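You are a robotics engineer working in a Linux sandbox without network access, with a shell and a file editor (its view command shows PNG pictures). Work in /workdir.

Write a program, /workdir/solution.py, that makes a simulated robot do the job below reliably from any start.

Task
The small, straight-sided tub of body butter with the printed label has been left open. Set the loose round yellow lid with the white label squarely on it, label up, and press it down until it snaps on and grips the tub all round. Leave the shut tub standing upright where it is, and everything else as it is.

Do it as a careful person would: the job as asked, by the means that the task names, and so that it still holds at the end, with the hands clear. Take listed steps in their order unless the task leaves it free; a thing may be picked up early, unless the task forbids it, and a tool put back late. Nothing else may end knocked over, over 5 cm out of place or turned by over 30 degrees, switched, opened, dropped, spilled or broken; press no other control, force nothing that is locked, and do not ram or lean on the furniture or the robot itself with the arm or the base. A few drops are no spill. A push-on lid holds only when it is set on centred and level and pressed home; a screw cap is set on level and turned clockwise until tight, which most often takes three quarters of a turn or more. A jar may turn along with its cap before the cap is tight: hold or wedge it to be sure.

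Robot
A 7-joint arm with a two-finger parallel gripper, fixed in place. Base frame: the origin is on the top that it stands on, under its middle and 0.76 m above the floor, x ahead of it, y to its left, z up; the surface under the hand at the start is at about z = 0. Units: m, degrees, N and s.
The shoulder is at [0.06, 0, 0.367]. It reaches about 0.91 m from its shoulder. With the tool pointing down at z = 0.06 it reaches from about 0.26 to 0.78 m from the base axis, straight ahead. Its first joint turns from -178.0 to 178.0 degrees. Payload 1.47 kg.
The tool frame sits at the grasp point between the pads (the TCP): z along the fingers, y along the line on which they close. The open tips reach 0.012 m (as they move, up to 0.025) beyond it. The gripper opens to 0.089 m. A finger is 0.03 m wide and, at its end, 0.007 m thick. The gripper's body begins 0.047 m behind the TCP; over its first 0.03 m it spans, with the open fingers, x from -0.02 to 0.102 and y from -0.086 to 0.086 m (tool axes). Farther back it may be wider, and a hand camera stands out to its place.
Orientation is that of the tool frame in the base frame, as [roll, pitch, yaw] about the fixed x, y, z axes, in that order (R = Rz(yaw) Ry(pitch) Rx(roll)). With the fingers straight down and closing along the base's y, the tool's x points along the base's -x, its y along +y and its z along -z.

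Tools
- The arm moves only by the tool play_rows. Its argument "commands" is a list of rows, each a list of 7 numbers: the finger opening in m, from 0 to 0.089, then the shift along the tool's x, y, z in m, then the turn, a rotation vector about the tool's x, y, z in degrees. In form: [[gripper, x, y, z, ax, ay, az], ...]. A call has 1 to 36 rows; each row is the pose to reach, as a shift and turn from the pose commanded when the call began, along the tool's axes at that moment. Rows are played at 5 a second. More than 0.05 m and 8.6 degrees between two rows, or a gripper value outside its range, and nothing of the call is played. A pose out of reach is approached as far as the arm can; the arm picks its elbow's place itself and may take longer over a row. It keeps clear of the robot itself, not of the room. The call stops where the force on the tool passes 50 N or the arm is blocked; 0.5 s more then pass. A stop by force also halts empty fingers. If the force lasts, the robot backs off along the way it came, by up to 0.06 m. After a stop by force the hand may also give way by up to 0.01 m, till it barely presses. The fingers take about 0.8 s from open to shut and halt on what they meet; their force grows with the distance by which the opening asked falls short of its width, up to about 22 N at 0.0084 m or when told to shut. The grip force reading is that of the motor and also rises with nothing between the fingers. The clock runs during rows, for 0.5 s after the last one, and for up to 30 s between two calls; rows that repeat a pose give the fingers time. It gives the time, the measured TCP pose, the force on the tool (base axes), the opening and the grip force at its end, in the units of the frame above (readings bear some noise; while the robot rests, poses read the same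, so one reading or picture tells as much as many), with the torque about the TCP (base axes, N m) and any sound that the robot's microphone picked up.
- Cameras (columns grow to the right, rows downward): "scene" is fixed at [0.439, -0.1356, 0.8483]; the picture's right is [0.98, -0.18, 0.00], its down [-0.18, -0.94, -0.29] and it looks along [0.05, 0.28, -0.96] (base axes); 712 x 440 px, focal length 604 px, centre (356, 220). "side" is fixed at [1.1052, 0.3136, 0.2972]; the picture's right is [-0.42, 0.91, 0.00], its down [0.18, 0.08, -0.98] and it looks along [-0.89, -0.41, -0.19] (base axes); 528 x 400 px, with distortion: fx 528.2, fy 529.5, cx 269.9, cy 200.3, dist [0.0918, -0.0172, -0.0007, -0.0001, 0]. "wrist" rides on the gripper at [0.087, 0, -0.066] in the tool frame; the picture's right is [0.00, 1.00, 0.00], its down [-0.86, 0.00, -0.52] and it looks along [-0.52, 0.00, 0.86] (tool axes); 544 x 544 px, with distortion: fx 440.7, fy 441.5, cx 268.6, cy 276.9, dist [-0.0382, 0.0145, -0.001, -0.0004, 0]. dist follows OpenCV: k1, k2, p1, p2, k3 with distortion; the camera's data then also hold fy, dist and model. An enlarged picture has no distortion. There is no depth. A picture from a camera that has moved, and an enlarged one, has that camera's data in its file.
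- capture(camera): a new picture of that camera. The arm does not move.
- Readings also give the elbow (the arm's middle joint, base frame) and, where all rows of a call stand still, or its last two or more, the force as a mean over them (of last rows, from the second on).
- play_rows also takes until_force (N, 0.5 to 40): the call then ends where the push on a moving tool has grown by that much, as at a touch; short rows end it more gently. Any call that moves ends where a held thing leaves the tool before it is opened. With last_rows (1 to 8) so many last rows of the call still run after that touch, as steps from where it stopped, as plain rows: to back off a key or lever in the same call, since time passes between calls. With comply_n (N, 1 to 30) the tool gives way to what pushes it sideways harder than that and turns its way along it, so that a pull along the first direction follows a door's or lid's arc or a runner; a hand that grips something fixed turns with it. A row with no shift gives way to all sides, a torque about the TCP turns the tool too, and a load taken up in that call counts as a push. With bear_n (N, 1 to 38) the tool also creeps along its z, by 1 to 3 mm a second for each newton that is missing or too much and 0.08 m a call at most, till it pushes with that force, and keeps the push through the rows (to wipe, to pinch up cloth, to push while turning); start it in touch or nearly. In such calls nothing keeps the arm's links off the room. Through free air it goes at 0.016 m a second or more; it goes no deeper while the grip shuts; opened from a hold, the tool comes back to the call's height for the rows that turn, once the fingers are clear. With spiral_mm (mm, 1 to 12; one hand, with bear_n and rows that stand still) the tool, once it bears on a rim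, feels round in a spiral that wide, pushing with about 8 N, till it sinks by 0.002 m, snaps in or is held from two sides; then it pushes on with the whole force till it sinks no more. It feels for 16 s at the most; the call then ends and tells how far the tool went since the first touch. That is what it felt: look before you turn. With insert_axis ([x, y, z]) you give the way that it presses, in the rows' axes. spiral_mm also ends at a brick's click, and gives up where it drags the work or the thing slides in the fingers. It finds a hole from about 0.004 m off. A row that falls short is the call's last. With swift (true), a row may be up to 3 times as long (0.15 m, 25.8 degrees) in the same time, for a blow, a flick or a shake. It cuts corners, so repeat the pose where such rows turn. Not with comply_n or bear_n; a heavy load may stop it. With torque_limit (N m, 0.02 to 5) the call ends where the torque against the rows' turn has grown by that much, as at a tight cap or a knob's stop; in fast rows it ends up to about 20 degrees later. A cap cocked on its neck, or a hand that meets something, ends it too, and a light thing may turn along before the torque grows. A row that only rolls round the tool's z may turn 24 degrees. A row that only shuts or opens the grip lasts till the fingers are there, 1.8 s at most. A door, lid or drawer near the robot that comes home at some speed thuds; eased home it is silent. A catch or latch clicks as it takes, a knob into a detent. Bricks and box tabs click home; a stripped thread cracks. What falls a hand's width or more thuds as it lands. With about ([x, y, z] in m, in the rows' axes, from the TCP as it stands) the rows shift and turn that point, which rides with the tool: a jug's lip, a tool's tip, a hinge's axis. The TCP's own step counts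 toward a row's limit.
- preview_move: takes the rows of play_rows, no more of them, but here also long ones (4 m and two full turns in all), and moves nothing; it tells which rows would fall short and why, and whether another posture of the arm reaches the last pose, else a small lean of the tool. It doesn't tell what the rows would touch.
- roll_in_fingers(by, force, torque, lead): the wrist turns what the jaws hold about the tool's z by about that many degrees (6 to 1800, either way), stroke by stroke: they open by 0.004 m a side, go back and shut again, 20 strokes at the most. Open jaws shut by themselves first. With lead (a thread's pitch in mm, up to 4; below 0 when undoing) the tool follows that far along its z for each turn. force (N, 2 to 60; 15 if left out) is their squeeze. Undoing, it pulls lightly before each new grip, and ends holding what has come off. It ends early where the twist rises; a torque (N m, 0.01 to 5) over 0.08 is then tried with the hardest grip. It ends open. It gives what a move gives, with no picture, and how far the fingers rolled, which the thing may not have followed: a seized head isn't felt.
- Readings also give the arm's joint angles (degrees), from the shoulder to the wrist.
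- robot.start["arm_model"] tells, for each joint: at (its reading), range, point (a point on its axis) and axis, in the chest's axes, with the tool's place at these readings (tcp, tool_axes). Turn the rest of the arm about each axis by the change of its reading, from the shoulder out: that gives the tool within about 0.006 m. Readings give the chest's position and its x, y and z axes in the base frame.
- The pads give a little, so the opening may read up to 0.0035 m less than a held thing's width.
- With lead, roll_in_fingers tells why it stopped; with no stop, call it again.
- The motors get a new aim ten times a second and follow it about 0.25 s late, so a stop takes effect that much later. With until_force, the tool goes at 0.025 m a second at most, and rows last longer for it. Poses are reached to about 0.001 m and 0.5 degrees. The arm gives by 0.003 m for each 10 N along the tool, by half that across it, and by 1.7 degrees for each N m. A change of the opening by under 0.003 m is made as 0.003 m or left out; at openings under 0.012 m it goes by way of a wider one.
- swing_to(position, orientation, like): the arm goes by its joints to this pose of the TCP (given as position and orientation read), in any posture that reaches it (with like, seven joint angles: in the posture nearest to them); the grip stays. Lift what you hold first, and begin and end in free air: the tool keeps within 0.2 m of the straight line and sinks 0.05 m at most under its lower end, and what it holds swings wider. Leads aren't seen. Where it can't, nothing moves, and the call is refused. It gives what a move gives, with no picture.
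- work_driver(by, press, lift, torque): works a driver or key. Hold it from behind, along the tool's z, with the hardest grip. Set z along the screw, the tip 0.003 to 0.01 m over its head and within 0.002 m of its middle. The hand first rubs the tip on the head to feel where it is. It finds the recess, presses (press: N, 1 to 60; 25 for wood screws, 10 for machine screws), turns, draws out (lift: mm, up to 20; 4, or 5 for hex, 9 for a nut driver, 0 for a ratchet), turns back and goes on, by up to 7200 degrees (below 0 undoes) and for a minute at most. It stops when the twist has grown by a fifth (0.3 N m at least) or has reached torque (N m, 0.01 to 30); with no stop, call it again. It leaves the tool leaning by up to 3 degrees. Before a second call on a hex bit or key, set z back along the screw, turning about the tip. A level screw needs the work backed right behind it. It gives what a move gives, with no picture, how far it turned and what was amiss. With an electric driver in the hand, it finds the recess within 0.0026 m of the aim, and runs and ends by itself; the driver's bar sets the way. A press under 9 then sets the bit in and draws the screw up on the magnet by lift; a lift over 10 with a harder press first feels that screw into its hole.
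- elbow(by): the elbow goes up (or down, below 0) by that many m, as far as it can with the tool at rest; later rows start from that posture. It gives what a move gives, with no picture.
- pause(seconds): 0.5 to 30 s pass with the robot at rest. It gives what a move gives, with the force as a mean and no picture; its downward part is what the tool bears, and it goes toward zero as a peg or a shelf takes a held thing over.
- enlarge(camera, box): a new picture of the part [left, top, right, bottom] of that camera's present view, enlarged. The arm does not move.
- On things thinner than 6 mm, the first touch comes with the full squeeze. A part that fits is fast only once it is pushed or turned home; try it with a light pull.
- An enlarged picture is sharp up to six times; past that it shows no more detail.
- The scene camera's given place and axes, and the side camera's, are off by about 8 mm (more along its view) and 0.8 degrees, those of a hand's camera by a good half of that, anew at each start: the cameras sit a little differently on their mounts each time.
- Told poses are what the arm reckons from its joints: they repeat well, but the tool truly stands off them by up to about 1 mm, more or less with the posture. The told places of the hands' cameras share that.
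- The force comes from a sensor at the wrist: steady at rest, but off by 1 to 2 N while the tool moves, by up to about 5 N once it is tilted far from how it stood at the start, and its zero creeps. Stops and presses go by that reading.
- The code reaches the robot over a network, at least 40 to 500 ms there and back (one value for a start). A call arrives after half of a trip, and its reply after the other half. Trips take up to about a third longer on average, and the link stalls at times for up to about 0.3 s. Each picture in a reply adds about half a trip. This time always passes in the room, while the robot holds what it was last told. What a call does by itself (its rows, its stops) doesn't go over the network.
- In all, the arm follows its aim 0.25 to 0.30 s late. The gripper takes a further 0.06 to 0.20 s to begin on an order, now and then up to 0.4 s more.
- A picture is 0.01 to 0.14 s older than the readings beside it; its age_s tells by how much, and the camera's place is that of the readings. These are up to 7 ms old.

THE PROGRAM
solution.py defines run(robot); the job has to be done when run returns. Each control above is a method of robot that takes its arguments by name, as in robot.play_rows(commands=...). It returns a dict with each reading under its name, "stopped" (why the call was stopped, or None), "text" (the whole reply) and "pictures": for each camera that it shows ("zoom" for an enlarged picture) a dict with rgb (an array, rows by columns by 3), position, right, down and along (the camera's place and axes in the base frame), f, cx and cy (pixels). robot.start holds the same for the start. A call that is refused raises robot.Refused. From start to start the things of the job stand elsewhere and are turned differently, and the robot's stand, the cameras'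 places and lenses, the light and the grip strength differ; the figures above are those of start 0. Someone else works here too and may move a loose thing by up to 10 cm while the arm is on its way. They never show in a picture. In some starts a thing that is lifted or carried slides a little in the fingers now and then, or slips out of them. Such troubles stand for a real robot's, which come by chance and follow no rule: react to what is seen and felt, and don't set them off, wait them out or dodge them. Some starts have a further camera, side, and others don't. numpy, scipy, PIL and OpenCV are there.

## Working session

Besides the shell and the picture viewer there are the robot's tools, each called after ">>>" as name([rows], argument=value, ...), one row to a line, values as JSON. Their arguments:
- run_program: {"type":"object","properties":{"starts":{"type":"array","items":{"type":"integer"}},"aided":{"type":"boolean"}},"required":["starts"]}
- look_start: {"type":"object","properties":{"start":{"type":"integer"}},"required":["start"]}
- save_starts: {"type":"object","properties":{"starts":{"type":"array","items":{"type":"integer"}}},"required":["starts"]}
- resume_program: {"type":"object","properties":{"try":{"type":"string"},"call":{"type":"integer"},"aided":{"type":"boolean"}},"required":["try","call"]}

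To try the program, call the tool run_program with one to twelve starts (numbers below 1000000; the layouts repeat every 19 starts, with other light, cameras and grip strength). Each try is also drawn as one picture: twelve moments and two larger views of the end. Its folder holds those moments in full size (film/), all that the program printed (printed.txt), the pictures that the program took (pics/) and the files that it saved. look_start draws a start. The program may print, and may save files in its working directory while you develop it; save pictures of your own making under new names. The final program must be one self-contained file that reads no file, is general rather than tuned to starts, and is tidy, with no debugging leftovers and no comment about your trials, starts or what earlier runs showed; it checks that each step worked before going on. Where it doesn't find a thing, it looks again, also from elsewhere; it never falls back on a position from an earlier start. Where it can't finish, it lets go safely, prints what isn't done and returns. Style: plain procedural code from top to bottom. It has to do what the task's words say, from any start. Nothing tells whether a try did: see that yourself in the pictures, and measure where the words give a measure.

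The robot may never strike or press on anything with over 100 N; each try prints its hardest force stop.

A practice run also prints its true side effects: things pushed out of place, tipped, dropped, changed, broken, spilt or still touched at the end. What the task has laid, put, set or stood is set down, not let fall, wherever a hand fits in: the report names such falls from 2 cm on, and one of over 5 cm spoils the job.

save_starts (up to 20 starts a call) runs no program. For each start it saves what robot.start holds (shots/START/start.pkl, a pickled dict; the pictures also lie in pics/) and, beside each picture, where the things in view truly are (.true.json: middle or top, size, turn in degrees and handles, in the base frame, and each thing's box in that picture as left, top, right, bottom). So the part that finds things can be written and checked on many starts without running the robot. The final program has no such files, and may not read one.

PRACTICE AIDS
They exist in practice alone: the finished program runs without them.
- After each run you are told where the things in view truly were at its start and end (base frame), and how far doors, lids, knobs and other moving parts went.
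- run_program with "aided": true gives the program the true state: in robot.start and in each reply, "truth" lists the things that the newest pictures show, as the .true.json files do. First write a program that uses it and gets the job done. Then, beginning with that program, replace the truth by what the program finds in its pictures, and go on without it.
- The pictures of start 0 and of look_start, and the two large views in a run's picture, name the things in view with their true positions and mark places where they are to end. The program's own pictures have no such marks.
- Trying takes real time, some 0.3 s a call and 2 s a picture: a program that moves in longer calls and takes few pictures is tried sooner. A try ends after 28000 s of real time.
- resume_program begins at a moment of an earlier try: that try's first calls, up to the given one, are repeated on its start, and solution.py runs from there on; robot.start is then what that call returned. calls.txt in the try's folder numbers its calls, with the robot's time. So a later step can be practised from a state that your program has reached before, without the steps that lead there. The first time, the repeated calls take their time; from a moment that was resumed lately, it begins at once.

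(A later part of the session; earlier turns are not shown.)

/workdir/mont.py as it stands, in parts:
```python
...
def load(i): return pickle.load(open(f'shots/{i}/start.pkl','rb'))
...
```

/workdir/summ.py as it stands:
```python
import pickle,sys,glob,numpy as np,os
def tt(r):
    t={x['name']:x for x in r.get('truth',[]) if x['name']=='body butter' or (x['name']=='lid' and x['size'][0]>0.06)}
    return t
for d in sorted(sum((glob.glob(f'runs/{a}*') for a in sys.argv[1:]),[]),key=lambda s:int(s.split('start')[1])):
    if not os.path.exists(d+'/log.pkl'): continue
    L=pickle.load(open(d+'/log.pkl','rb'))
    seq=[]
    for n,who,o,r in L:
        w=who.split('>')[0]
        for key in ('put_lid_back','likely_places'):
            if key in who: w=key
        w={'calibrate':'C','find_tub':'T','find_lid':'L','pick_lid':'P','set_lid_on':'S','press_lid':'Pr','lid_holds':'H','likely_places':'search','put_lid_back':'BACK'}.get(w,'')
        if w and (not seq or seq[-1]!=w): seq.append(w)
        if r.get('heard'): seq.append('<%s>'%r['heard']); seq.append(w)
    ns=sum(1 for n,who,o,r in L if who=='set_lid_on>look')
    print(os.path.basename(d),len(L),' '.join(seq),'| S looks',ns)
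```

>>> run_program(starts=[100,101,102,103,104,105,106,107,108,109,110,111])

```text
start 100: the program ran to its end; ended at 101 s after 60 calls; force stops 0; side effects: none; picture: runs/017_start100/film.png
truly, at the start (base frame, m): body butter middle [0.569, 0.156, 0.025], turned -166.0 degrees; lid middle [0.5, 0.02, 0.005], turned 0.0 degrees; highlighter middle [0.25, 0.256, 0.008], turned 172.0 degrees; highlighter middle [0.224, 0.25, 0.008], turned 177.0 degrees
truly, at the end (base frame, m): body butter middle [0.569, 0.155, 0.025], turned -166.0 degrees; lid middle [0.569, 0.155, 0.048], turned 13.0 degrees; crusted cream lip oil cap middle [0.715, 0.309, 0.008], turned 171.0 degrees; crusted white lip tint cap middle [0.734, 0.311, 0.006], turned 172.0 degrees; long red black-cap lip gloss cap middle [0.758, 0.315, 0.008], turned 173.0 degrees; crusted cream lip oil middle [0.719, 0.333, 0.008], turned 171.0 degrees; crusted white lip tint middle [0.738, 0.337, 0.006], turned 172.0 degrees; long red black-cap lip gloss middle [0.761, 0.34, 0.008], turned 173.0 degrees; highlighter middle [0.25, 0.256, 0.008], turned 172.0 degrees; yellow highlighter cap middle [0.257, 0.301, 0.007], turned 172.0 degrees; highlighter middle [0.224, 0.25, 0.008], turned 177.0 degrees; pink highlighter cap middle [0.227, 0.296, 0.007], turned 177.0 degrees; white earphone case lid middle [0.275, 0.4, 0.021], turned to -0.0 degrees (shut 0.0, open 115.0); highlighter middle [0.198, 0.244, 0.008], turned -178.0 degrees; white earphone case middle [0.275, 0.4, 0.007], turned 25.0 degrees; green highlighter cap middle [0.197, 0.29, 0.007], turned -178.0 degrees
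truly, parts that move: white earphone case lid turns from 0 (shut) to 115 (open) degrees: -0 at the start, -0 to -0 on the way, -0 at the end
At a light pull the lid bears 1.7 N.
Done: the lid is snapped onto the tub.

start 101: the program ran to its end; ended at 99 s after 60 calls; force stops 0; side effects: none; picture: runs/017_start101/film.png
truly, at the start (base frame, m): body butter middle [0.59, 0.264, 0.025], turned 145.0 degrees; glue bottle cap middle [0.243, 0.488, 0.164], turned 20.0 degrees; white earphone case lid middle [0.325, 0.35, 0.021], turned to -0.0 degrees (shut 0.0, open 115.0); glue bottle middle [0.243, 0.488, 0.125], turned 20.0 degrees; white earphone case middle [0.325, 0.35, 0.007], turned 25.0 degrees; yellow highlighter cap middle [0.307, 0.251, 0.007], turned 172.0 degrees; lilac pill case lid middle [0.322, 0.498, 0.062], turned to -0.0 degrees (shut 0.0, open 115.0); pink highlighter cap middle [0.277, 0.246, 0.007], turned 177.0 degrees; yellow duck figure middle [0.317, 0.438, 0.028], turned 30.0 degrees; cream pot lid middle [0.243, 0.488, 0.075], turned 0.0 degrees; green highlighter cap middle [0.247, 0.24, 0.007], turned -178.0 degrees; lilac pill case middle [0.322, 0.498, 0.049], turned 6.0 degrees; highlighter middle [0.3, 0.206, 0.008], turned 172.0 degrees; pink keepsake box lid middle [0.327, 0.498, 0.038], turned to -0.0 degrees (shut 0.0, open 115.0); highlighter middle [0.274, 0.2, 0.008], turned 177.0 degrees; highlighter middle [0.248, 0.194, 0.008], turned -178.0 degrees
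truly, at the end (base frame, m): body butter middle [0.59, 0.264, 0.025], turned 145.0 degrees; lid middle [0.59, 0.264, 0.048], turned 34.0 degrees; crusted cream lip oil cap middle [0.765, 0.259, 0.008], turned 171.0 degrees; crusted cream lip oil middle [0.769, 0.283, 0.008], turned 171.0 degrees; crusted white lip tint cap middle [0.784, 0.261, 0.006], turned 172.0 degrees; crusted white lip tint middle [0.788, 0.287, 0.006], turned 172.0 degrees; long red black-cap lip gloss cap middle [0.808, 0.265, 0.008], turned 173.0 degrees; long red black-cap lip gloss middle [0.811, 0.29, 0.008], turned 173.0 degrees; short pink black-cap lip gloss cap middle [0.822, 0.248, 0.008], turned 173.0 degrees; short pink black-cap lip gloss middle [0.825, 0.272, 0.008], turned 173.0 degrees; pink-cap lip gloss middle [0.842, 0.262, 0.007], turned 176.0 degrees; pink-cap lip gloss cap middle [0.84, 0.234, 0.007], turned 176.0 degrees; frosted-cap lip tint cap middle [0.858, 0.253, 0.009], turned 176.0 degrees; frosted-cap lip tint middle [0.86, 0.277, 0.009], turned 176.0 degrees; white earphone case lid middle [0.325, 0.35, 0.021], turned to -0.0 degrees (shut 0.0, open 115.0); panda figure middle [0.413, 0.489, 0.039], turned 0.0 degrees
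truly, parts that move: white earphone case lid turns from 0 (shut) to 115 (open) degrees: -0 at the start, -0 to -0 on the way, -0 at the end; lilac pill case lid turns from 0 (shut) to 115 (open) degrees: -0 at the start, -0 to -0 on the way, -0 at the end; pink keepsake box lid turns from 0 (shut) to 115 (open) degrees: -0 at the start, -0 to -0 on the way, -0 at the end
At a light pull the lid bears 1.7 N.
Done: the lid is snapped onto the tub.

start 102: the program ran to its end; ended at 96 s after 60 calls; force stops 0; side effects: pressed on wally+ with the arm or base; picture: runs/017_start102/film.png
truly, at the start (base frame, m): body butter middle [0.291, 0.074, 0.025], turned -58.0 degrees; sponge middle [0.424, -0.17, 0.013]; highlighter middle [0.288, -0.139, 0.008], turned -43.0 degrees; highlighter middle [0.266, -0.125, 0.008], turned -48.0 degrees; highlighter middle [0.243, -0.11, 0.008], turned -53.0 degrees; green highlighter cap middle [0.257, -0.172, 0.007], turned -43.0 degrees; pink highlighter cap middle [0.231, -0.155, 0.007], turned -48.0 degrees; yellow highlighter cap middle [0.207, -0.137, 0.007], turned -53.0 degrees; lid middle [0.233, 0.233, 0.005], turned 135.0 degrees
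truly, at the end (base frame, m): body butter middle [0.288, 0.074, 0.025], turned -59.0 degrees; lid middle [0.288, 0.074, 0.048], turned 45.0 degrees; highlighter middle [0.243, -0.11, 0.008], turned -53.0 degrees; highlighter middle [0.266, -0.125, 0.008], turned -48.0 degrees; highlighter middle [0.288, -0.139, 0.008], turned -43.0 degrees; yellow highlighter cap middle [0.207, -0.137, 0.007], turned -53.0 degrees; pink highlighter cap middle [0.231, -0.155, 0.007], turned -48.0 degrees; green highlighter cap middle [0.257, -0.172, 0.007], turned -43.0 degrees; sponge middle [0.424, -0.17, 0.013]; white earphone case lid middle [0.124, -0.194, 0.021], turned to -0.0 degrees (shut 0.0, open 115.0); white earphone case middle [0.124, -0.194, 0.007], turned 160.0 degrees; yellow duck figure middle [0.067, -0.262, 0.028], turned 165.0 degrees
truly, parts that move: white earphone case lid turns from 0 (shut) to 115 (open) degrees: -0 at the start, -0 to -0 on the way, -0 at the end; lilac pill case lid turns from 0 (shut) to 115 (open) degrees: -0 at the start, -0 to -0 on the way, -0 at the end; pink keepsake box lid turns from 0 (shut) to 115 (open) degrees: -0 at the start, -0 to -0 on the way, -0 at the end
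At a light pull the lid bears 1.7 N.
Done: the lid is snapped onto the tub.

start 103: the program ran to its end; ended at 106 s after 60 calls; force stops 0; side effects: none; picture: runs/017_start103/film.png
truly, at the start (base frame, m): body butter middle [0.457, 0.115, 0.025], turned 44.0 degrees; lid middle [0.5, 0.02, 0.005], turned 0.0 degrees
truly, at the end (base frame, m): body butter middle [0.456, 0.115, 0.025], turned 44.0 degrees; lid middle [0.456, 0.115, 0.048], turned 42.0 degrees; highlighter middle [0.25, 0.256, 0.008], turned 172.0 degrees; highlighter middle [0.224, 0.25, 0.008], turned 177.0 degrees; yellow highlighter cap middle [0.257, 0.301, 0.007], turned 172.0 degrees; highlighter middle [0.198, 0.244, 0.008], turned -178.0 degrees; pink highlighter cap middle [0.227, 0.296, 0.007], turned 177.0 degrees; green highlighter cap middle [0.197, 0.29, 0.007], turned -178.0 degrees; crusted cream lip oil cap middle [0.715, 0.309, 0.008], turned 171.0 degrees; crusted white lip tint cap middle [0.734, 0.311, 0.006], turned 172.0 degrees; white earphone case lid middle [0.275, 0.4, 0.021], turned to -0.0 degrees (shut 0.0, open 115.0); white earphone case middle [0.275, 0.4, 0.007], turned 25.0 degrees; crusted cream lip oil middle [0.719, 0.333, 0.008], turned 171.0 degrees; long red black-cap lip gloss cap middle [0.758, 0.315, 0.008], turned 173.0 degrees; short pink black-cap lip gloss cap middle [0.772, 0.298, 0.008], turned 173.0 degrees; pink-cap lip gloss cap middle [0.79, 0.284, 0.007], turned 176.0 degrees
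truly, parts that move: white earphone case lid turns from 0 (shut) to 115 (open) degrees: -0 at the start, -0 to -0 on the way, -0 at the end
At a light pull the lid bears 1.8 N.
Done: the lid is snapped onto the tub.

start 104: the program ran to its end; ended at 122 s after 74 calls; force stops 0; side effects: none; picture: runs/017_start104/film.png
truly, at the start (base frame, m): body butter middle [0.31, 0.071, 0.025], turned 98.0 degrees; lid middle [0.233, 0.233, 0.005], turned 135.0 degrees
truly, at the end (base frame, m): body butter middle [0.307, 0.07, 0.025], turned 98.0 degrees; lid middle [0.307, 0.07, 0.048], turned -21.0 degrees; highlighter middle [0.243, -0.11, 0.008], turned -53.0 degrees; highlighter middle [0.266, -0.125, 0.008], turned -48.0 degrees; highlighter middle [0.288, -0.139, 0.008], turned -43.0 degrees; yellow highlighter cap middle [0.207, -0.137, 0.007], turned -53.0 degrees; pink highlighter cap middle [0.231, -0.155, 0.007], turned -48.0 degrees; green highlighter cap middle [0.257, -0.172, 0.007], turned -43.0 degrees; sponge middle [0.424, -0.17, 0.013]; white earphone case lid middle [0.124, -0.194, 0.021], turned to -0.0 degrees (shut 0.0, open 115.0); white earphone case middle [0.124, -0.194, 0.007], turned 160.0 degrees; small white dish middle [0.271, -0.323, 0.015], turned 135.0 degrees; yellow duck figure middle [0.067, -0.262, 0.028], turned 165.0 degrees
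truly, parts that move: white earphone case lid turns from 0 (shut) to 115 (open) degrees: -0 at the start, -0 to -0 on the way, -0 at the end
At a light pull the lid bears 2.0 N.
Done: the lid is snapped onto the tub.

start 105: the program ran to its end; ended at 102 s after 60 calls; force stops 0; side effects: none; picture: runs/017_start105/film.png
truly, at the start (base frame, m): body butter middle [0.451, 0.083, 0.025], turned 113.0 degrees; lid middle [0.55, 0.02, 0.005], turned 0.0 degrees; highlighter middle [0.3, 0.256, 0.008], turned 172.0 degrees; highlighter middle [0.274, 0.25, 0.008], turned 177.0 degrees; highlighter middle [0.248, 0.244, 0.008], turned -178.0 degrees; yellow highlighter cap middle [0.307, 0.301, 0.007], turned 172.0 degrees; pink highlighter cap middle [0.277, 0.296, 0.007], turned 177.0 degrees; green highlighter cap middle [0.247, 0.29, 0.007], turned -178.0 degrees
truly, at the end (base frame, m): body butter middle [0.448, 0.082, 0.025], turned 112.0 degrees; lid middle [0.448, 0.082, 0.048], turned 8.0 degrees; highlighter middle [0.3, 0.256, 0.008], turned 172.0 degrees; highlighter middle [0.274, 0.25, 0.008], turned 177.0 degrees; highlighter middle [0.248, 0.244, 0.008], turned -178.0 degrees; yellow highlighter cap middle [0.307, 0.301, 0.007], turned 172.0 degrees; pink highlighter cap middle [0.277, 0.296, 0.007], turned 177.0 degrees; green highlighter cap middle [0.247, 0.29, 0.007], turned -178.0 degrees; sponge middle [0.13, 0.17, 0.013]; white earphone case lid middle [0.325, 0.4, 0.021], turned to -0.0 degrees (shut 0.0, open 115.0); white earphone case middle [0.325, 0.4, 0.007], turned 25.0 degrees; crusted cream lip oil cap middle [0.765, 0.309, 0.008], turned 171.0 degrees; crusted white lip tint cap middle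 [0.784, 0.311, 0.006], turned 172.0 degrees; crusted cream lip oil middle [0.769, 0.333, 0.008], turned 171.0 degrees; long red black-cap lip gloss cap middle [0.808, 0.315, 0.008], turned 173.0 degrees
truly, parts that move: white earphone case lid turns from 0 (shut) to 115 (open) degrees: -0 at the start, -0 to -0 on the way, -0 at the end
At a light pull the lid bears 1.8 N.
Done: the lid is snapped onto the tub.

start 106: the program ran to its end; ended at 109 s after 60 calls; force stops 0; side effects: none; picture: runs/017_start106/film.png
truly, at the start (base frame, m): body butter middle [0.384, 0.111, 0.025], turned -37.0 degrees; lid middle [0.5, 0.02, 0.005], turned 0.0 degrees; crusted cream lip oil cap middle [0.715, 0.309, 0.008], turned 171.0 degrees; crusted white lip tint cap middle [0.734, 0.311, 0.006], turned 172.0 degrees; long red black-cap lip gloss cap middle [0.758, 0.315, 0.008], turned 173.0 degrees; pink-cap lip gloss cap middle [0.79, 0.284, 0.007], turned 176.0 degrees; short pink black-cap lip gloss cap middle [0.772, 0.298, 0.008], turned 173.0 degrees; crusted cream lip oil middle [0.719, 0.333, 0.008], turned 171.0 degrees; highlighter middle [0.25, 0.256, 0.008], turned 172.0 degrees; crusted white lip tint middle [0.738, 0.337, 0.006], turned 172.0 degrees; frosted-cap lip tint cap middle [0.808, 0.303, 0.009], turned 176.0 degrees; highlighter middle [0.224, 0.25, 0.008], turned 177.0 degrees; short pink black-cap lip gloss middle [0.775, 0.322, 0.008], turned 173.0 degrees; yellow highlighter cap middle [0.257, 0.301, 0.007], turned 172.0 degrees; long red black-cap lip gloss middle [0.761, 0.34, 0.008], turned 173.0 degrees; pink-cap lip gloss middle [0.792, 0.312, 0.007], turned 176.0 degrees
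truly, at the end (base frame, m): body butter middle [0.383, 0.111, 0.025], turned -37.0 degrees; lid middle [0.383, 0.111, 0.048], turned 14.0 degrees; highlighter middle [0.25, 0.256, 0.008], turned 172.0 degrees; highlighter middle [0.224, 0.25, 0.008], turned 177.0 degrees; highlighter middle [0.198, 0.244, 0.008], turned -178.0 degrees; yellow highlighter cap middle [0.257, 0.301, 0.007], turned 172.0 degrees; pink highlighter cap middle [0.227, 0.296, 0.007], turned 177.0 degrees; green highlighter cap middle [0.197, 0.29, 0.007], turned -178.0 degrees; white earphone case lid middle [0.275, 0.4, 0.021], turned to -0.0 degrees (shut 0.0, open 115.0); sponge middle [0.08, 0.17, 0.013]; white earphone case middle [0.275, 0.4, 0.007], turned 25.0 degrees; crusted cream lip oil cap middle [0.715, 0.309, 0.008], turned 171.0 degrees; yellow duck figure middle [0.267, 0.488, 0.028], turned 30.0 degrees; crusted white lip tint cap middle [0.734, 0.311, 0.006], turned 172.0 degrees; crusted cream lip oil middle [0.719, 0.333, 0.008], turned 171.0 degrees; long red black-cap lip gloss cap middle [0.758, 0.315, 0.008], turned 173.0 degrees
truly, parts that move: white earphone case lid turns from 0 (shut) to 115 (open) degrees: -0 at the start, -0 to -0 on the way, -0 at the end
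At a light pull the lid bears 1.8 N.
Done: the lid is snapped onto the tub.

start 107: the program ran to its end; ended at 113 s after 60 calls; force stops 0; side effects: none; picture: runs/017_start107/film.png
truly, at the start (base frame, m): body butter middle [0.638, 0.329, 0.025], turned 150.0 degrees; highlighter middle [0.35, 0.256, 0.008], turned 172.0 degrees; highlighter middle [0.324, 0.25, 0.008], turned 177.0 degrees; highlighter middle [0.298, 0.244, 0.008], turned -178.0 degrees; pink highlighter cap middle [0.327, 0.296, 0.007], turned 177.0 degrees; yellow highlighter cap middle [0.357, 0.301, 0.007], turned 172.0 degrees; green highlighter cap middle [0.297, 0.29, 0.007], turned -178.0 degrees; sponge middle [0.18, 0.17, 0.013]; white earphone case lid middle [0.375, 0.4, 0.021], turned to -0.0 degrees (shut 0.0, open 115.0); lid middle [0.6, 0.02, 0.005], turned 0.0 degrees; white earphone case middle [0.375, 0.4, 0.007], turned 25.0 degrees; glue bottle cap middle [0.293, 0.538, 0.164], turned 20.0 degrees; yellow duck figure middle [0.367, 0.488, 0.028], turned 30.0 degrees; glue bottle middle [0.293, 0.538, 0.125], turned 20.0 degrees
truly, at the end (base frame, m): body butter middle [0.64, 0.331, 0.025], turned 150.0 degrees; lid middle [0.64, 0.331, 0.048], turned 25.0 degrees; crusted cream lip oil cap middle [0.815, 0.309, 0.008], turned 171.0 degrees; crusted cream lip oil middle [0.819, 0.333, 0.008], turned 171.0 degrees; crusted white lip tint cap middle [0.834, 0.311, 0.006], turned 172.0 degrees; long red black-cap lip gloss cap middle [0.858, 0.315, 0.008], turned 173.0 degrees; white earphone case lid middle [0.375, 0.4, 0.021], turned to -0.0 degrees (shut 0.0, open 115.0); panda figure middle [0.463, 0.539, 0.039], turned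 0.0 degrees; white earphone case middle [0.375, 0.4, 0.007], turned 25.0 degrees; yellow highlighter cap middle [0.357, 0.301, 0.007], turned 172.0 degrees; highlighter middle [0.35, 0.256, 0.008], turned 172.0 degrees; yellow duck figure middle [0.367, 0.488, 0.028], turned 30.0 degrees; pink highlighter cap middle [0.327, 0.296, 0.007], turned 177.0 degrees; lilac pill case lid middle [0.372, 0.548, 0.062], turned to -0.0 degrees (shut 0.0, open 115.0); pink keepsake box lid middle [0.377, 0.548, 0.038], turned to -0.0 degrees (shut 0.0, open 115.0); lilac pill case middle [0.372, 0.548, 0.049], turned 6.0 degrees
truly, parts that move: white earphone case lid turns from 0 (shut) to 115 (open) degrees: -0 at the start, -0 to -0 on the way, -0 at the end; lilac pill case lid turns from 0 (shut) to 115 (open) degrees: -0 at the start, -0 to -0 on the way, -0 at the end; pink keepsake box lid turns from 0 (shut) to 115 (open) degrees: -0 at the start, -0 to -0 on the way, -0 at the end
At a light pull the lid bears 1.7 N.
Done: the lid is snapped onto the tub.

start 108: the program ran to its end; ended at 120 s after 71 calls; force stops 0; side effects: none; picture: runs/017_start108/film.png
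truly, at the start (base frame, m): body butter middle [0.496, 0.262, 0.025], turned -177.0 degrees; yellow highlighter cap middle [0.357, 0.301, 0.007], turned 172.0 degrees; highlighter middle [0.35, 0.256, 0.008], turned 172.0 degrees; pink highlighter cap middle [0.327, 0.296, 0.007], turned 177.0 degrees; highlighter middle [0.324, 0.25, 0.008], turned 177.0 degrees; white earphone case lid middle [0.375, 0.4, 0.021], turned to -0.0 degrees (shut 0.0, open 115.0); green highlighter cap middle [0.297, 0.29, 0.007], turned -178.0 degrees; highlighter middle [0.298, 0.244, 0.008], turned -178.0 degrees; white earphone case middle [0.375, 0.4, 0.007], turned 25.0 degrees; glue bottle cap middle [0.293, 0.538, 0.164], turned 20.0 degrees; glue bottle middle [0.293, 0.538, 0.125], turned 20.0 degrees; yellow duck figure middle [0.367, 0.488, 0.028], turned 30.0 degrees; cream pot lid middle [0.293, 0.538, 0.075], turned 0.0 degrees; lilac pill case lid middle [0.372, 0.548, 0.062], turned to -0.0 degrees (shut 0.0, open 115.0); lilac pill case middle [0.372, 0.548, 0.049], turned 6.0 degrees; sponge middle [0.18, 0.17, 0.013]
truly, at the end (base frame, m): body butter middle [0.497, 0.261, 0.025], turned -176.0 degrees; lid middle [0.497, 0.261, 0.048], turned 17.0 degrees; yellow highlighter cap middle [0.357, 0.301, 0.007], turned 172.0 degrees; highlighter middle [0.35, 0.256, 0.008], turned 172.0 degrees; white earphone case lid middle [0.375, 0.4, 0.021], turned to -0.0 degrees (shut 0.0, open 115.0); pink highlighter cap middle [0.327, 0.296, 0.007], turned 177.0 degrees; highlighter middle [0.324, 0.25, 0.008], turned 177.0 degrees; white earphone case middle [0.375, 0.4, 0.007], turned 25.0 degrees; highlighter middle [0.298, 0.244, 0.008], turned -178.0 degrees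; green highlighter cap middle [0.297, 0.29, 0.007], turned -178.0 degrees; yellow duck figure middle [0.367, 0.488, 0.028], turned 30.0 degrees; panda figure middle [0.463, 0.539, 0.039], turned 0.0 degrees; lilac pill case lid middle [0.372, 0.548, 0.062], turned to -0.0 degrees (shut 0.0, open 115.0); lilac pill case middle [0.372, 0.548, 0.049], turned 6.0 degrees; pink keepsake box lid middle [0.377, 0.548, 0.038], turned to -0.0 degrees (shut 0.0, open 115.0); glue bottle cap middle [0.293, 0.538, 0.164], turned 20.0 degrees
truly, parts that move: white earphone case lid turns from 0 (shut) to 115 (open) degrees: -0 at the start, -0 to -0 on the way, -0 at the end; lilac pill case lid turns from 0 (shut) to 115 (open) degrees: -0 at the start, -0 to -0 on the way, -0 at the end; pink keepsake box lid turns from 0 (shut) to 115 (open) degrees: -0 at the start, -0 to -0 on the way, -0 at the end
At a light pull the lid bears 1.8 N.
Done: the lid is snapped onto the tub.

start 109: the program ran to its end; ended at 118 s after 60 calls; force stops 0; side effects: none; picture: runs/017_start109/film.png
truly, at the start (base frame, m): body butter middle [0.557, 0.335, 0.025], turned -28.0 degrees; lid middle [0.55, 0.02, 0.005], turned 0.0 degrees; highlighter middle [0.3, 0.256, 0.008], turned 172.0 degrees; highlighter middle [0.274, 0.25, 0.008], turned 177.0 degrees; highlighter middle [0.248, 0.244, 0.008], turned -178.0 degrees; yellow highlighter cap middle [0.307, 0.301, 0.007], turned 172.0 degrees; pink highlighter cap middle [0.277, 0.296, 0.007], turned 177.0 degrees; green highlighter cap middle [0.247, 0.29, 0.007], turned -178.0 degrees; white earphone case lid middle [0.325, 0.4, 0.021], turned to -0.0 degrees (shut 0.0, open 115.0); white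 earphone case middle [0.325, 0.4, 0.007], turned 25.0 degrees; sponge middle [0.13, 0.17, 0.013]
truly, at the end (base frame, m): body butter middle [0.557, 0.335, 0.025], turned -28.0 degrees; lid middle [0.557, 0.335, 0.048], turned 28.0 degrees; crusted cream lip oil cap middle [0.765, 0.309, 0.008], turned 171.0 degrees; crusted white lip tint cap middle [0.784, 0.311, 0.006], turned 172.0 degrees; white earphone case lid middle [0.325, 0.4, 0.021], turned to -0.0 degrees (shut 0.0, open 115.0); panda figure middle [0.413, 0.539, 0.039], turned 0.0 degrees; white earphone case middle [0.325, 0.4, 0.007], turned 25.0 degrees; yellow highlighter cap middle [0.307, 0.301, 0.007], turned 172.0 degrees; highlighter middle [0.3, 0.256, 0.008], turned 172.0 degrees; yellow duck figure middle [0.317, 0.488, 0.028], turned 30.0 degrees; pink highlighter cap middle [0.277, 0.296, 0.007], turned 177.0 degrees; lilac pill case lid middle [0.322, 0.548, 0.062], turned to -0.0 degrees (shut 0.0, open 115.0); pink keepsake box lid middle [0.327, 0.548, 0.038], turned to -0.0 degrees (shut 0.0, open 115.0); lilac pill case middle [0.322, 0.548, 0.049], turned 6.0 degrees; highlighter middle [0.274, 0.25, 0.008], turned 177.0 degrees; pink keepsake box middle [0.327, 0.548, 0.014], turned 0.0 degrees
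truly, parts that move: white earphone case lid turns from 0 (shut) to 115 (open) degrees: -0 at the start, -0 to -0 on the way, -0 at the end; lilac pill case lid turns from 0 (shut) to 115 (open) degrees: -0 at the start, -0 to -0 on the way, -0 at the end; pink keepsake box lid turns from 0 (shut) to 115 (open) degrees: -0 at the start, -0 to -0 on the way, -0 at the end
At a light pull the lid bears 2.0 N.
Done: the lid is snapped onto the tub.

start 110: the program ran to its end; ended at 107 s after 60 calls; force stops 0; side effects: none; picture: runs/017_start110/film.png
truly, at the start (base frame, m): body butter middle [0.396, 0.042, 0.025], turned -122.0 degrees; lid middle [0.233, 0.163, 0.005], turned 135.0 degrees
truly, at the end (base frame, m): body butter middle [0.394, 0.042, 0.025], turned -121.0 degrees; lid middle [0.394, 0.042, 0.048], turned 107.0 degrees; highlighter middle [0.243, -0.181, 0.008], turned -53.0 degrees; highlighter middle [0.266, -0.195, 0.008], turned -48.0 degrees; highlighter middle [0.288, -0.21, 0.008], turned -43.0 degrees; sponge middle [0.424, -0.24, 0.013]; yellow highlighter cap middle [0.207, -0.208, 0.007], turned -53.0 degrees; pink highlighter cap middle [0.231, -0.226, 0.007], turned -48.0 degrees; green highlighter cap middle [0.257, -0.243, 0.007], turned -43.0 degrees; white earphone case lid middle [0.124, -0.265, 0.021], turned to -0.0 degrees (shut 0.0, open 115.0); white earphone case middle [0.124, -0.265, 0.007], turned 160.0 degrees
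truly, parts that move: white earphone case lid turns from 0 (shut) to 115 (open) degrees: -0 at the start, -0 to -0 on the way, -0 at the end
At a light pull the lid bears 1.6 N.
Done: the lid is snapped onto the tub.

start 111: the program ran to its end; ended at 93 s after 60 calls; force stops 0; side effects: none; picture: runs/017_start111/film.png
truly, at the start (base frame, m): body butter middle [0.674, 0.148, 0.025], turned -58.0 degrees; glue bottle cap middle [0.293, 0.488, 0.164], turned 20.0 degrees; white earphone case lid middle [0.375, 0.35, 0.021], turned to -0.0 degrees (shut 0.0, open 115.0); glue bottle middle [0.293, 0.488, 0.125], turned 20.0 degrees; yellow highlighter cap middle [0.357, 0.251, 0.007], turned 172.0 degrees; pink highlighter cap middle [0.327, 0.246, 0.007], turned 177.0 degrees; green highlighter cap middle [0.297, 0.24, 0.007], turned -178.0 degrees; white earphone case middle [0.375, 0.35, 0.007], turned 25.0 degrees; highlighter middle [0.35, 0.206, 0.008], turned 172.0 degrees; highlighter middle [0.324, 0.2, 0.008], turned 177.0 degrees; highlighter middle [0.298, 0.194, 0.008], turned -178.0 degrees; cream pot lid middle [0.293, 0.488, 0.075], turned 0.0 degrees; yellow duck figure middle [0.367, 0.438, 0.028], turned 30.0 degrees; lilac pill case lid middle [0.372, 0.498, 0.062], turned to -0.0 degrees (shut 0.0, open 115.0); black felt pen cap middle [0.181, 0.49, 0.114], turned 0.0 degrees; lilac pill case middle [0.372, 0.498, 0.049], turned 6.0 degrees
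truly, at the end (base frame, m): body butter middle [0.675, 0.149, 0.025], turned -57.0 degrees; lid middle [0.675, 0.149, 0.048], turned 15.0 degrees; crusted cream lip oil cap middle [0.815, 0.259, 0.008], turned 171.0 degrees; crusted white lip tint cap middle [0.834, 0.261, 0.006], turned 172.0 degrees; highlighter middle [0.35, 0.206, 0.008], turned 172.0 degrees; yellow highlighter cap middle [0.357, 0.251, 0.007], turned 172.0 degrees; highlighter middle [0.324, 0.2, 0.008], turned 177.0 degrees; white earphone case lid middle [0.375, 0.35, 0.021], turned to -0.0 degrees (shut 0.0, open 115.0); pink highlighter cap middle [0.327, 0.246, 0.007], turned 177.0 degrees; white earphone case middle [0.375, 0.35, 0.007], turned 25.0 degrees; highlighter middle [0.298, 0.194, 0.008], turned -178.0 degrees; green highlighter cap middle [0.297, 0.24, 0.007], turned -178.0 degrees; panda figure middle [0.463, 0.489, 0.039], turned 0.0 degrees; yellow duck figure middle [0.367, 0.438, 0.028], turned 30.0 degrees
truly, parts that move: white earphone case lid turns from 0 (shut) to 115 (open) degrees: -0 at the start, -0 to -0 on the way, -0 at the end; lilac pill case lid turns from 0 (shut) to 115 (open) degrees: -0 at the start, -0 to -0 on the way, -0 at the end; pink keepsake box lid turns from 0 (shut) to 115 (open) degrees: -0 at the start, -0 to -0 on the way, -0 at the end
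At a light pull the lid bears 1.8 N.
Done: the lid is snapped onto the tub.
```

View /workdir/runs/017_start102/film.png

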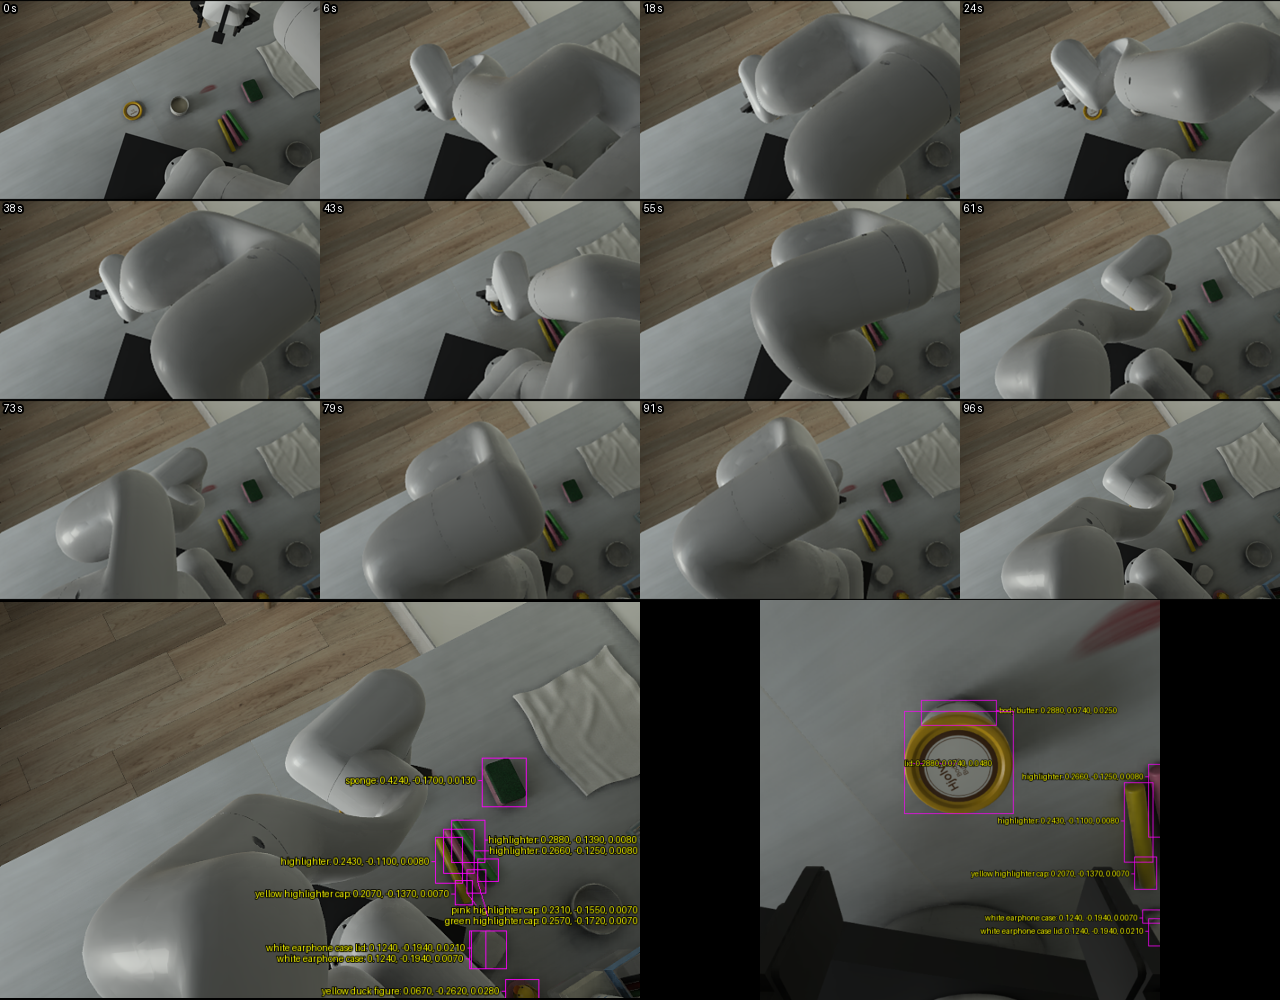

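```bash
cd /workdir && python summ.py 017 && python - <<'E'
import pickle,numpy as np
L=pickle.load(open('runs/017_start102/log.pkl','rb'))
for i,(n,who,o,r) in enumerate(L):
    if n!='capture': print(i+1,who[-32:],r['time'],r['position'],r['orientation'][2],r['force'],r['elbow'],r['joint angles'],r.get('stopped') or '')
E
ls runs/017_start102 runs/017_start102/film
```

```text
017_start100 60 C T L P S L Pr <snap> Pr H L | S looks 3
017_start101 60 C T L P S L Pr <snap> Pr H L | S looks 3
017_start102 60 C T L P S L Pr <snap> Pr H L | S looks 3
017_start103 60 C T L P S L Pr <snap> Pr H L | S looks 3
017_start104 74 C T L P S L P S L Pr <snap> Pr H L | S looks 3
017_start105 60 C T L P S L Pr <snap> Pr H L | S looks 3
017_start106 60 C T L P S L Pr <snap> Pr H L | S looks 3
017_start107 60 C T L P S L Pr <snap> Pr H L | S looks 3
017_start108 71 C T L P S T S L Pr <snap> Pr H L | S looks 6
017_start109 60 C T L P S L Pr <snap> Pr H L | S looks 3
017_start110 60 C T L P S L Pr <snap> Pr H L | S looks 3
017_start111 60 C T L P S L Pr <snap> Pr H L | S looks 3
1 calibrate>find_lid>travel>go 3.5 [0.355, 0.1634, 0.234] 113.1 [0.1, 0.0, 0.2] [0.054, -0.069, 0.6569] [60.8, -21.0, -32.2, 151.4, -15.0, 47.3, -72.4] 
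2 calibrate>find_lid>travel>go 6.3 [0.2219, 0.2304, 0.17] 45.8 [0.1, -0.2, 0.2] [0.041, -0.044, 0.6612] [60.0, -19.2, -6.0, 165.9, -3.1, 33.2, 11.1] 
4 calibrate>travel>go 8.7 [0.2331, 0.2321, 0.1297] 90.1 [0.0, -0.1, 0.2] [0.075, 0.0041, 0.664] [65.7, -7.9, -13.6, 165.5, -5.2, 22.4, -33.1] 
6 calibrate>travel>go 12.2 [0.233, 0.2326, 0.1302] -0.1 [0.0, -0.1, 0.1] [0.067, 0.0102, 0.6639] [53.6, -7.8, -0.3, 165.4, 0.2, 22.5, 53.1] 
8 calibrate>travel>go 14.6 [0.2327, 0.2326, 0.1499] 45.1 [-0.1, -0.2, 0.1] [0.0601, -0.018, 0.6641] [61.9, -13.1, -9.6, 165.4, -4.6, 27.4, 11.5] 
10 calibrate>travel>go 16.3 [0.2327, 0.2322, 0.0852] 45.0 [0.0, -0.1, 0.2] [0.101, 0.0629, 0.655] [62.8, 4.5, -8.5, 165.1, 3.1, 10.4, 6.3] 
12 find_tub>travel>rise_to>go 17.8 [0.2328, 0.2324, 0.105] 45.0 [-0.1, -0.2, 0.1] [0.089, 0.037, 0.6609] [62.8, -1.1, -9.6, 165.5, -1.1, 15.6, 9.2] 
13 find_tub>travel>go 21.5 [0.2396, 0.0679, 0.1683] 15.8 [-0.3, -0.3, -0.1] [-0.062, -0.178, 0.572] [46.5, -53.9, -40.8, 180.5, -41.4, 53.6, 31.3] stopped in row 9: the arm was blocked (forearm on something outside); the commanded pose is now the measured one
15 find_lid>travel>go 24.0 [0.2326, 0.2327, 0.1704] 45.0 [0.0, -0.2, 0.1] [0.091, -0.0711, 0.6541] [88.3, -21.5, -39.6, 163.7, -23.5, 35.4, 25.2] 
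18 pick_lid>straddle_lid>travel>go 26.8 [0.2345, 0.2336, 0.0903] 105.1 [0.0, -0.1, 0.1] [0.0769, 0.073, 0.6549] [109.3, 6.0, -50.6, 164.1, 19.8, 13.1, -65.6] 
20 pick_lid>straddle_lid>go 30.9 [0.2334, 0.2338, 0.0343] 104.9 [0.0, -0.2, 0.2] [0.096, 0.1551, 0.6192] [81.5, 22.3, -13.8, 155.8, 66.0, 5.8, -102.2] 
21 pick_lid>straddle_lid>go 34.2 [0.2342, 0.2334, 0.0193] 105.0 [0.0, -0.2, 0.3] [0.111, 0.169, 0.6069] [75.6, 26.3, -7.5, 152.9, 74.3, 3.6, -110.4] 
23 pick_lid>set_grip 35.7 [0.2341, 0.2331, 0.0195] 105.0 [-0.1, -1.5, 4.4] [0.1118, 0.1689, 0.6069] [74.9, 26.3, -6.4, 152.8, 76.1, 2.7, -111.9] 
24 pick_lid>rise_to>go 38.0 [0.2342, 0.2329, 0.1045] 104.9 [-0.2, -0.2, -0.1] [0.096, 0.0338, 0.6609] [115.9, -1.6, -64.2, 165.3, -5.1, 15.3, -48.2] 
25 set_lid_on>find_tub>travel>go 41.4 [0.2474, 0.0645, 0.1057] 14.6 [-0.1, -0.1, 0.0] [0.0392, -0.089, 0.6498] [50.0, -22.5, -51.1, 180.0, -52.2, 22.6, 36.4] 
28 set_lid_on>go 43.4 [0.2904, 0.0742, 0.1037] 14.6 [-0.1, -0.2, -0.1] [0.0839, -0.0509, 0.659] [62.9, -12.2, -57.4, 173.0, -38.4, 16.5, 28.7] 
30 set_lid_on>go 46.0 [0.295, 0.0758, 0.0767] 14.6 [-0.4, -0.1, 0.0] [0.1101, 0.0629, 0.6541] [86.1, 7.9, -60.2, 167.1, 26.3, 16.7, -14.5] 
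31 set_lid_on>go 49.6 [0.2952, 0.0757, 0.0692] 14.2 [-0.2, -0.1, -0.2] [0.117, 0.0769, 0.6491] [78.1, 10.7, -50.1, 165.9, 35.9, 16.2, -21.5] 
32 set_lid_on>go 52.2 [0.2904, 0.0743, 0.069] 14.7 [0.1, 0.0, -0.1] [0.1161, 0.0742, 0.6501] [78.7, 10.0, -50.6, 166.9, 35.2, 15.5, -21.3] 
33 set_lid_on>go 55.5 [0.2884, 0.0738, 0.0647] 14.9 [-0.2, -0.1, 0.5] [0.1231, 0.0741, 0.649] [67.4, 9.7, -34.1, 168.7, 53.9, 7.1, -35.0] stopped in row 13: the force on the tool changed by as much as was asked; the commanded pose now lies on the row's line, as far along as the tool got
35 set_lid_on>set_grip 57.0 [0.2884, 0.0738, 0.0647] 14.9 [-0.2, -0.1, -0.1] [0.1229, 0.074, 0.6479] [67.4, 9.7, -34.1, 168.7, 54.0, 7.1, -35.0] 
36 find_lid>travel>rise_to>go 59.5 [0.2883, 0.0733, 0.1049] 14.8 [-0.2, -0.1, -0.1] [-0.0009, 0.1439, 0.62] [132.4, 31.1, -95.3, 168.9, 66.5, 34.3, -41.4] 
37 find_lid>travel>go 61.1 [0.2883, 0.0743, 0.1701] 14.4 [-0.2, -0.3, -0.1] [-0.0942, 0.1491, 0.574] [148.3, 50.1, -118.0, 169.5, 55.1, 55.5, -34.9] 
39 press_lid>set_grip 63.4 [0.2883, 0.0742, 0.1699] 14.4 [-0.2, -0.3, -0.2] [-0.0942, 0.1491, 0.574] [148.3, 50.1, -118.0, 169.6, 55.1, 55.5, -34.9] 
40 press_lid>go 65.5 [0.2882, 0.0746, 0.0954] 14.4 [-0.3, -0.3, 0.0] [0.019, 0.137, 0.628] [128.4, 27.0, -90.1, 168.9, 69.0, 28.9, -42.4] 
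41 press_lid>go 67.9 [0.2892, 0.0747, 0.0827] 14.4 [-0.3, -0.4, 0.1] [0.0439, 0.138, 0.63] [118.2, 24.3, -79.4, 167.5, 72.9, 24.9, -45.9] 
43 press_lid>sink_to>go 71.1 [0.2888, 0.0744, 0.0772] 14.4 [-1.2, -0.1, 3.3] [0.053, 0.141, 0.629] [113.9, 24.1, -74.9, 166.9, 75.2, 23.9, -47.9] stopped in row 13: the force on the tool changed by as much as was asked; the commanded pose now lies on the row's line, as far along as the tool got
44 press_lid>go 73.3 [0.2885, 0.0738, 0.1197] 14.4 [-0.2, -0.2, -0.3] [-0.0262, 0.1389, 0.616] [140.0, 34.3, -103.6, 170.1, 63.4, 37.6, -38.5] 
45 press_lid>set_grip 75.2 [0.2885, 0.0739, 0.1196] 14.4 [-0.2, -0.2, -0.2] [-0.0251, 0.1389, 0.616] [139.9, 34.2, -103.5, 170.1, 63.5, 37.5, -38.5] 
47 lid_holds>straddle_lid>travel>go 76.5 [0.2891, 0.0735, 0.0939] 14.4 [-0.2, -0.3, 0.0] [0.0309, 0.1251, 0.635] [127.0, 23.6, -89.7, 169.0, 66.5, 25.7, -41.3] 
49 lid_holds>straddle_lid>go 78.7 [0.2886, 0.0742, 0.0778] 14.4 [-0.2, -0.2, 0.0] [0.064, 0.1249, 0.6369] [111.9, 20.2, -74.1, 167.4, 72.1, 20.8, -46.5] 
50 lid_holds>straddle_lid>go 81.9 [0.2887, 0.074, 0.0632] 14.4 [-0.1, -0.2, 0.0] [0.0752, 0.149, 0.6239] [102.2, 24.2, -62.4, 165.0, 81.8, 21.4, -53.5] 
52 lid_holds>upward_force 83.6 [0.2887, 0.074, 0.0632] 14.3 [-0.1, -0.1, 0.0] [0.0752, 0.149, 0.6239] [102.2, 24.2, -62.4, 165.0, 81.8, 21.4, -53.5] 
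53 lid_holds>set_grip 85.2 [0.2887, 0.074, 0.0633] 14.4 [-0.2, 0.2, 0.5] [0.0752, 0.149, 0.6239] [102.2, 24.2, -62.4, 165.0, 81.7, 21.4, -53.4] 
54 lid_holds>go 86.8 [0.2882, 0.074, 0.0665] 14.3 [-0.2, -0.2, -1.8] [0.0739, 0.143, 0.6281] [103.8, 23.0, -64.4, 165.6, 79.4, 20.8, -51.7] 
55 lid_holds>upward_force 88.4 [0.2883, 0.0741, 0.0665] 14.3 [-0.1, -0.2, -1.8] [0.0739, 0.143, 0.6281] [103.8, 23.0, -64.4, 165.6, 79.4, 20.8, -51.7] 
56 lid_holds>sink_to>go 90.8 [0.2885, 0.0741, 0.0633] 14.3 [-0.6, 0.1, 1.0] [0.0763, 0.148, 0.625] [102.1, 24.0, -62.3, 165.1, 81.7, 21.2, -53.3] stopped in row 9: the force on the tool changed by as much as was asked; the commanded pose now lies on the row's line, as far along as the tool got
57 lid_holds>set_grip 92.2 [0.2885, 0.0741, 0.0632] 14.3 [-0.3, 0.0, -0.1] [0.0763, 0.148, 0.625] [102.1, 24.0, -62.3, 165.1, 81.7, 21.2, -53.4] 
58 find_lid>travel>rise_to>go 93.8 [0.2885, 0.0743, 0.105] 14.3 [-0.2, -0.2, -0.2] [0.013, 0.1182, 0.6359] [135.8, 25.1, -99.2, 170.1, 61.9, 28.1, -37.5] 
59 find_lid>travel>go 95.6 [0.2885, 0.0737, 0.1702] 14.4 [-0.5, -0.3, 0.1] [-0.0881, 0.1368, 0.585] [150.1, 47.3, -120.6, 169.8, 52.4, 53.2, -33.3] 
runs/017_start102:
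calls.txt
film
film.png
log.pkl
pics
printed.txt
solution.py
trace.txt

runs/017_start102/film:
00_0s.png
01_6s.png
02_18s.png
03_24s.png
04_38s.png
05_43s.png
06_55s.png
07_61s.png
08_73s.png
09_79s.png
10_91s.png
11_96s.png
```

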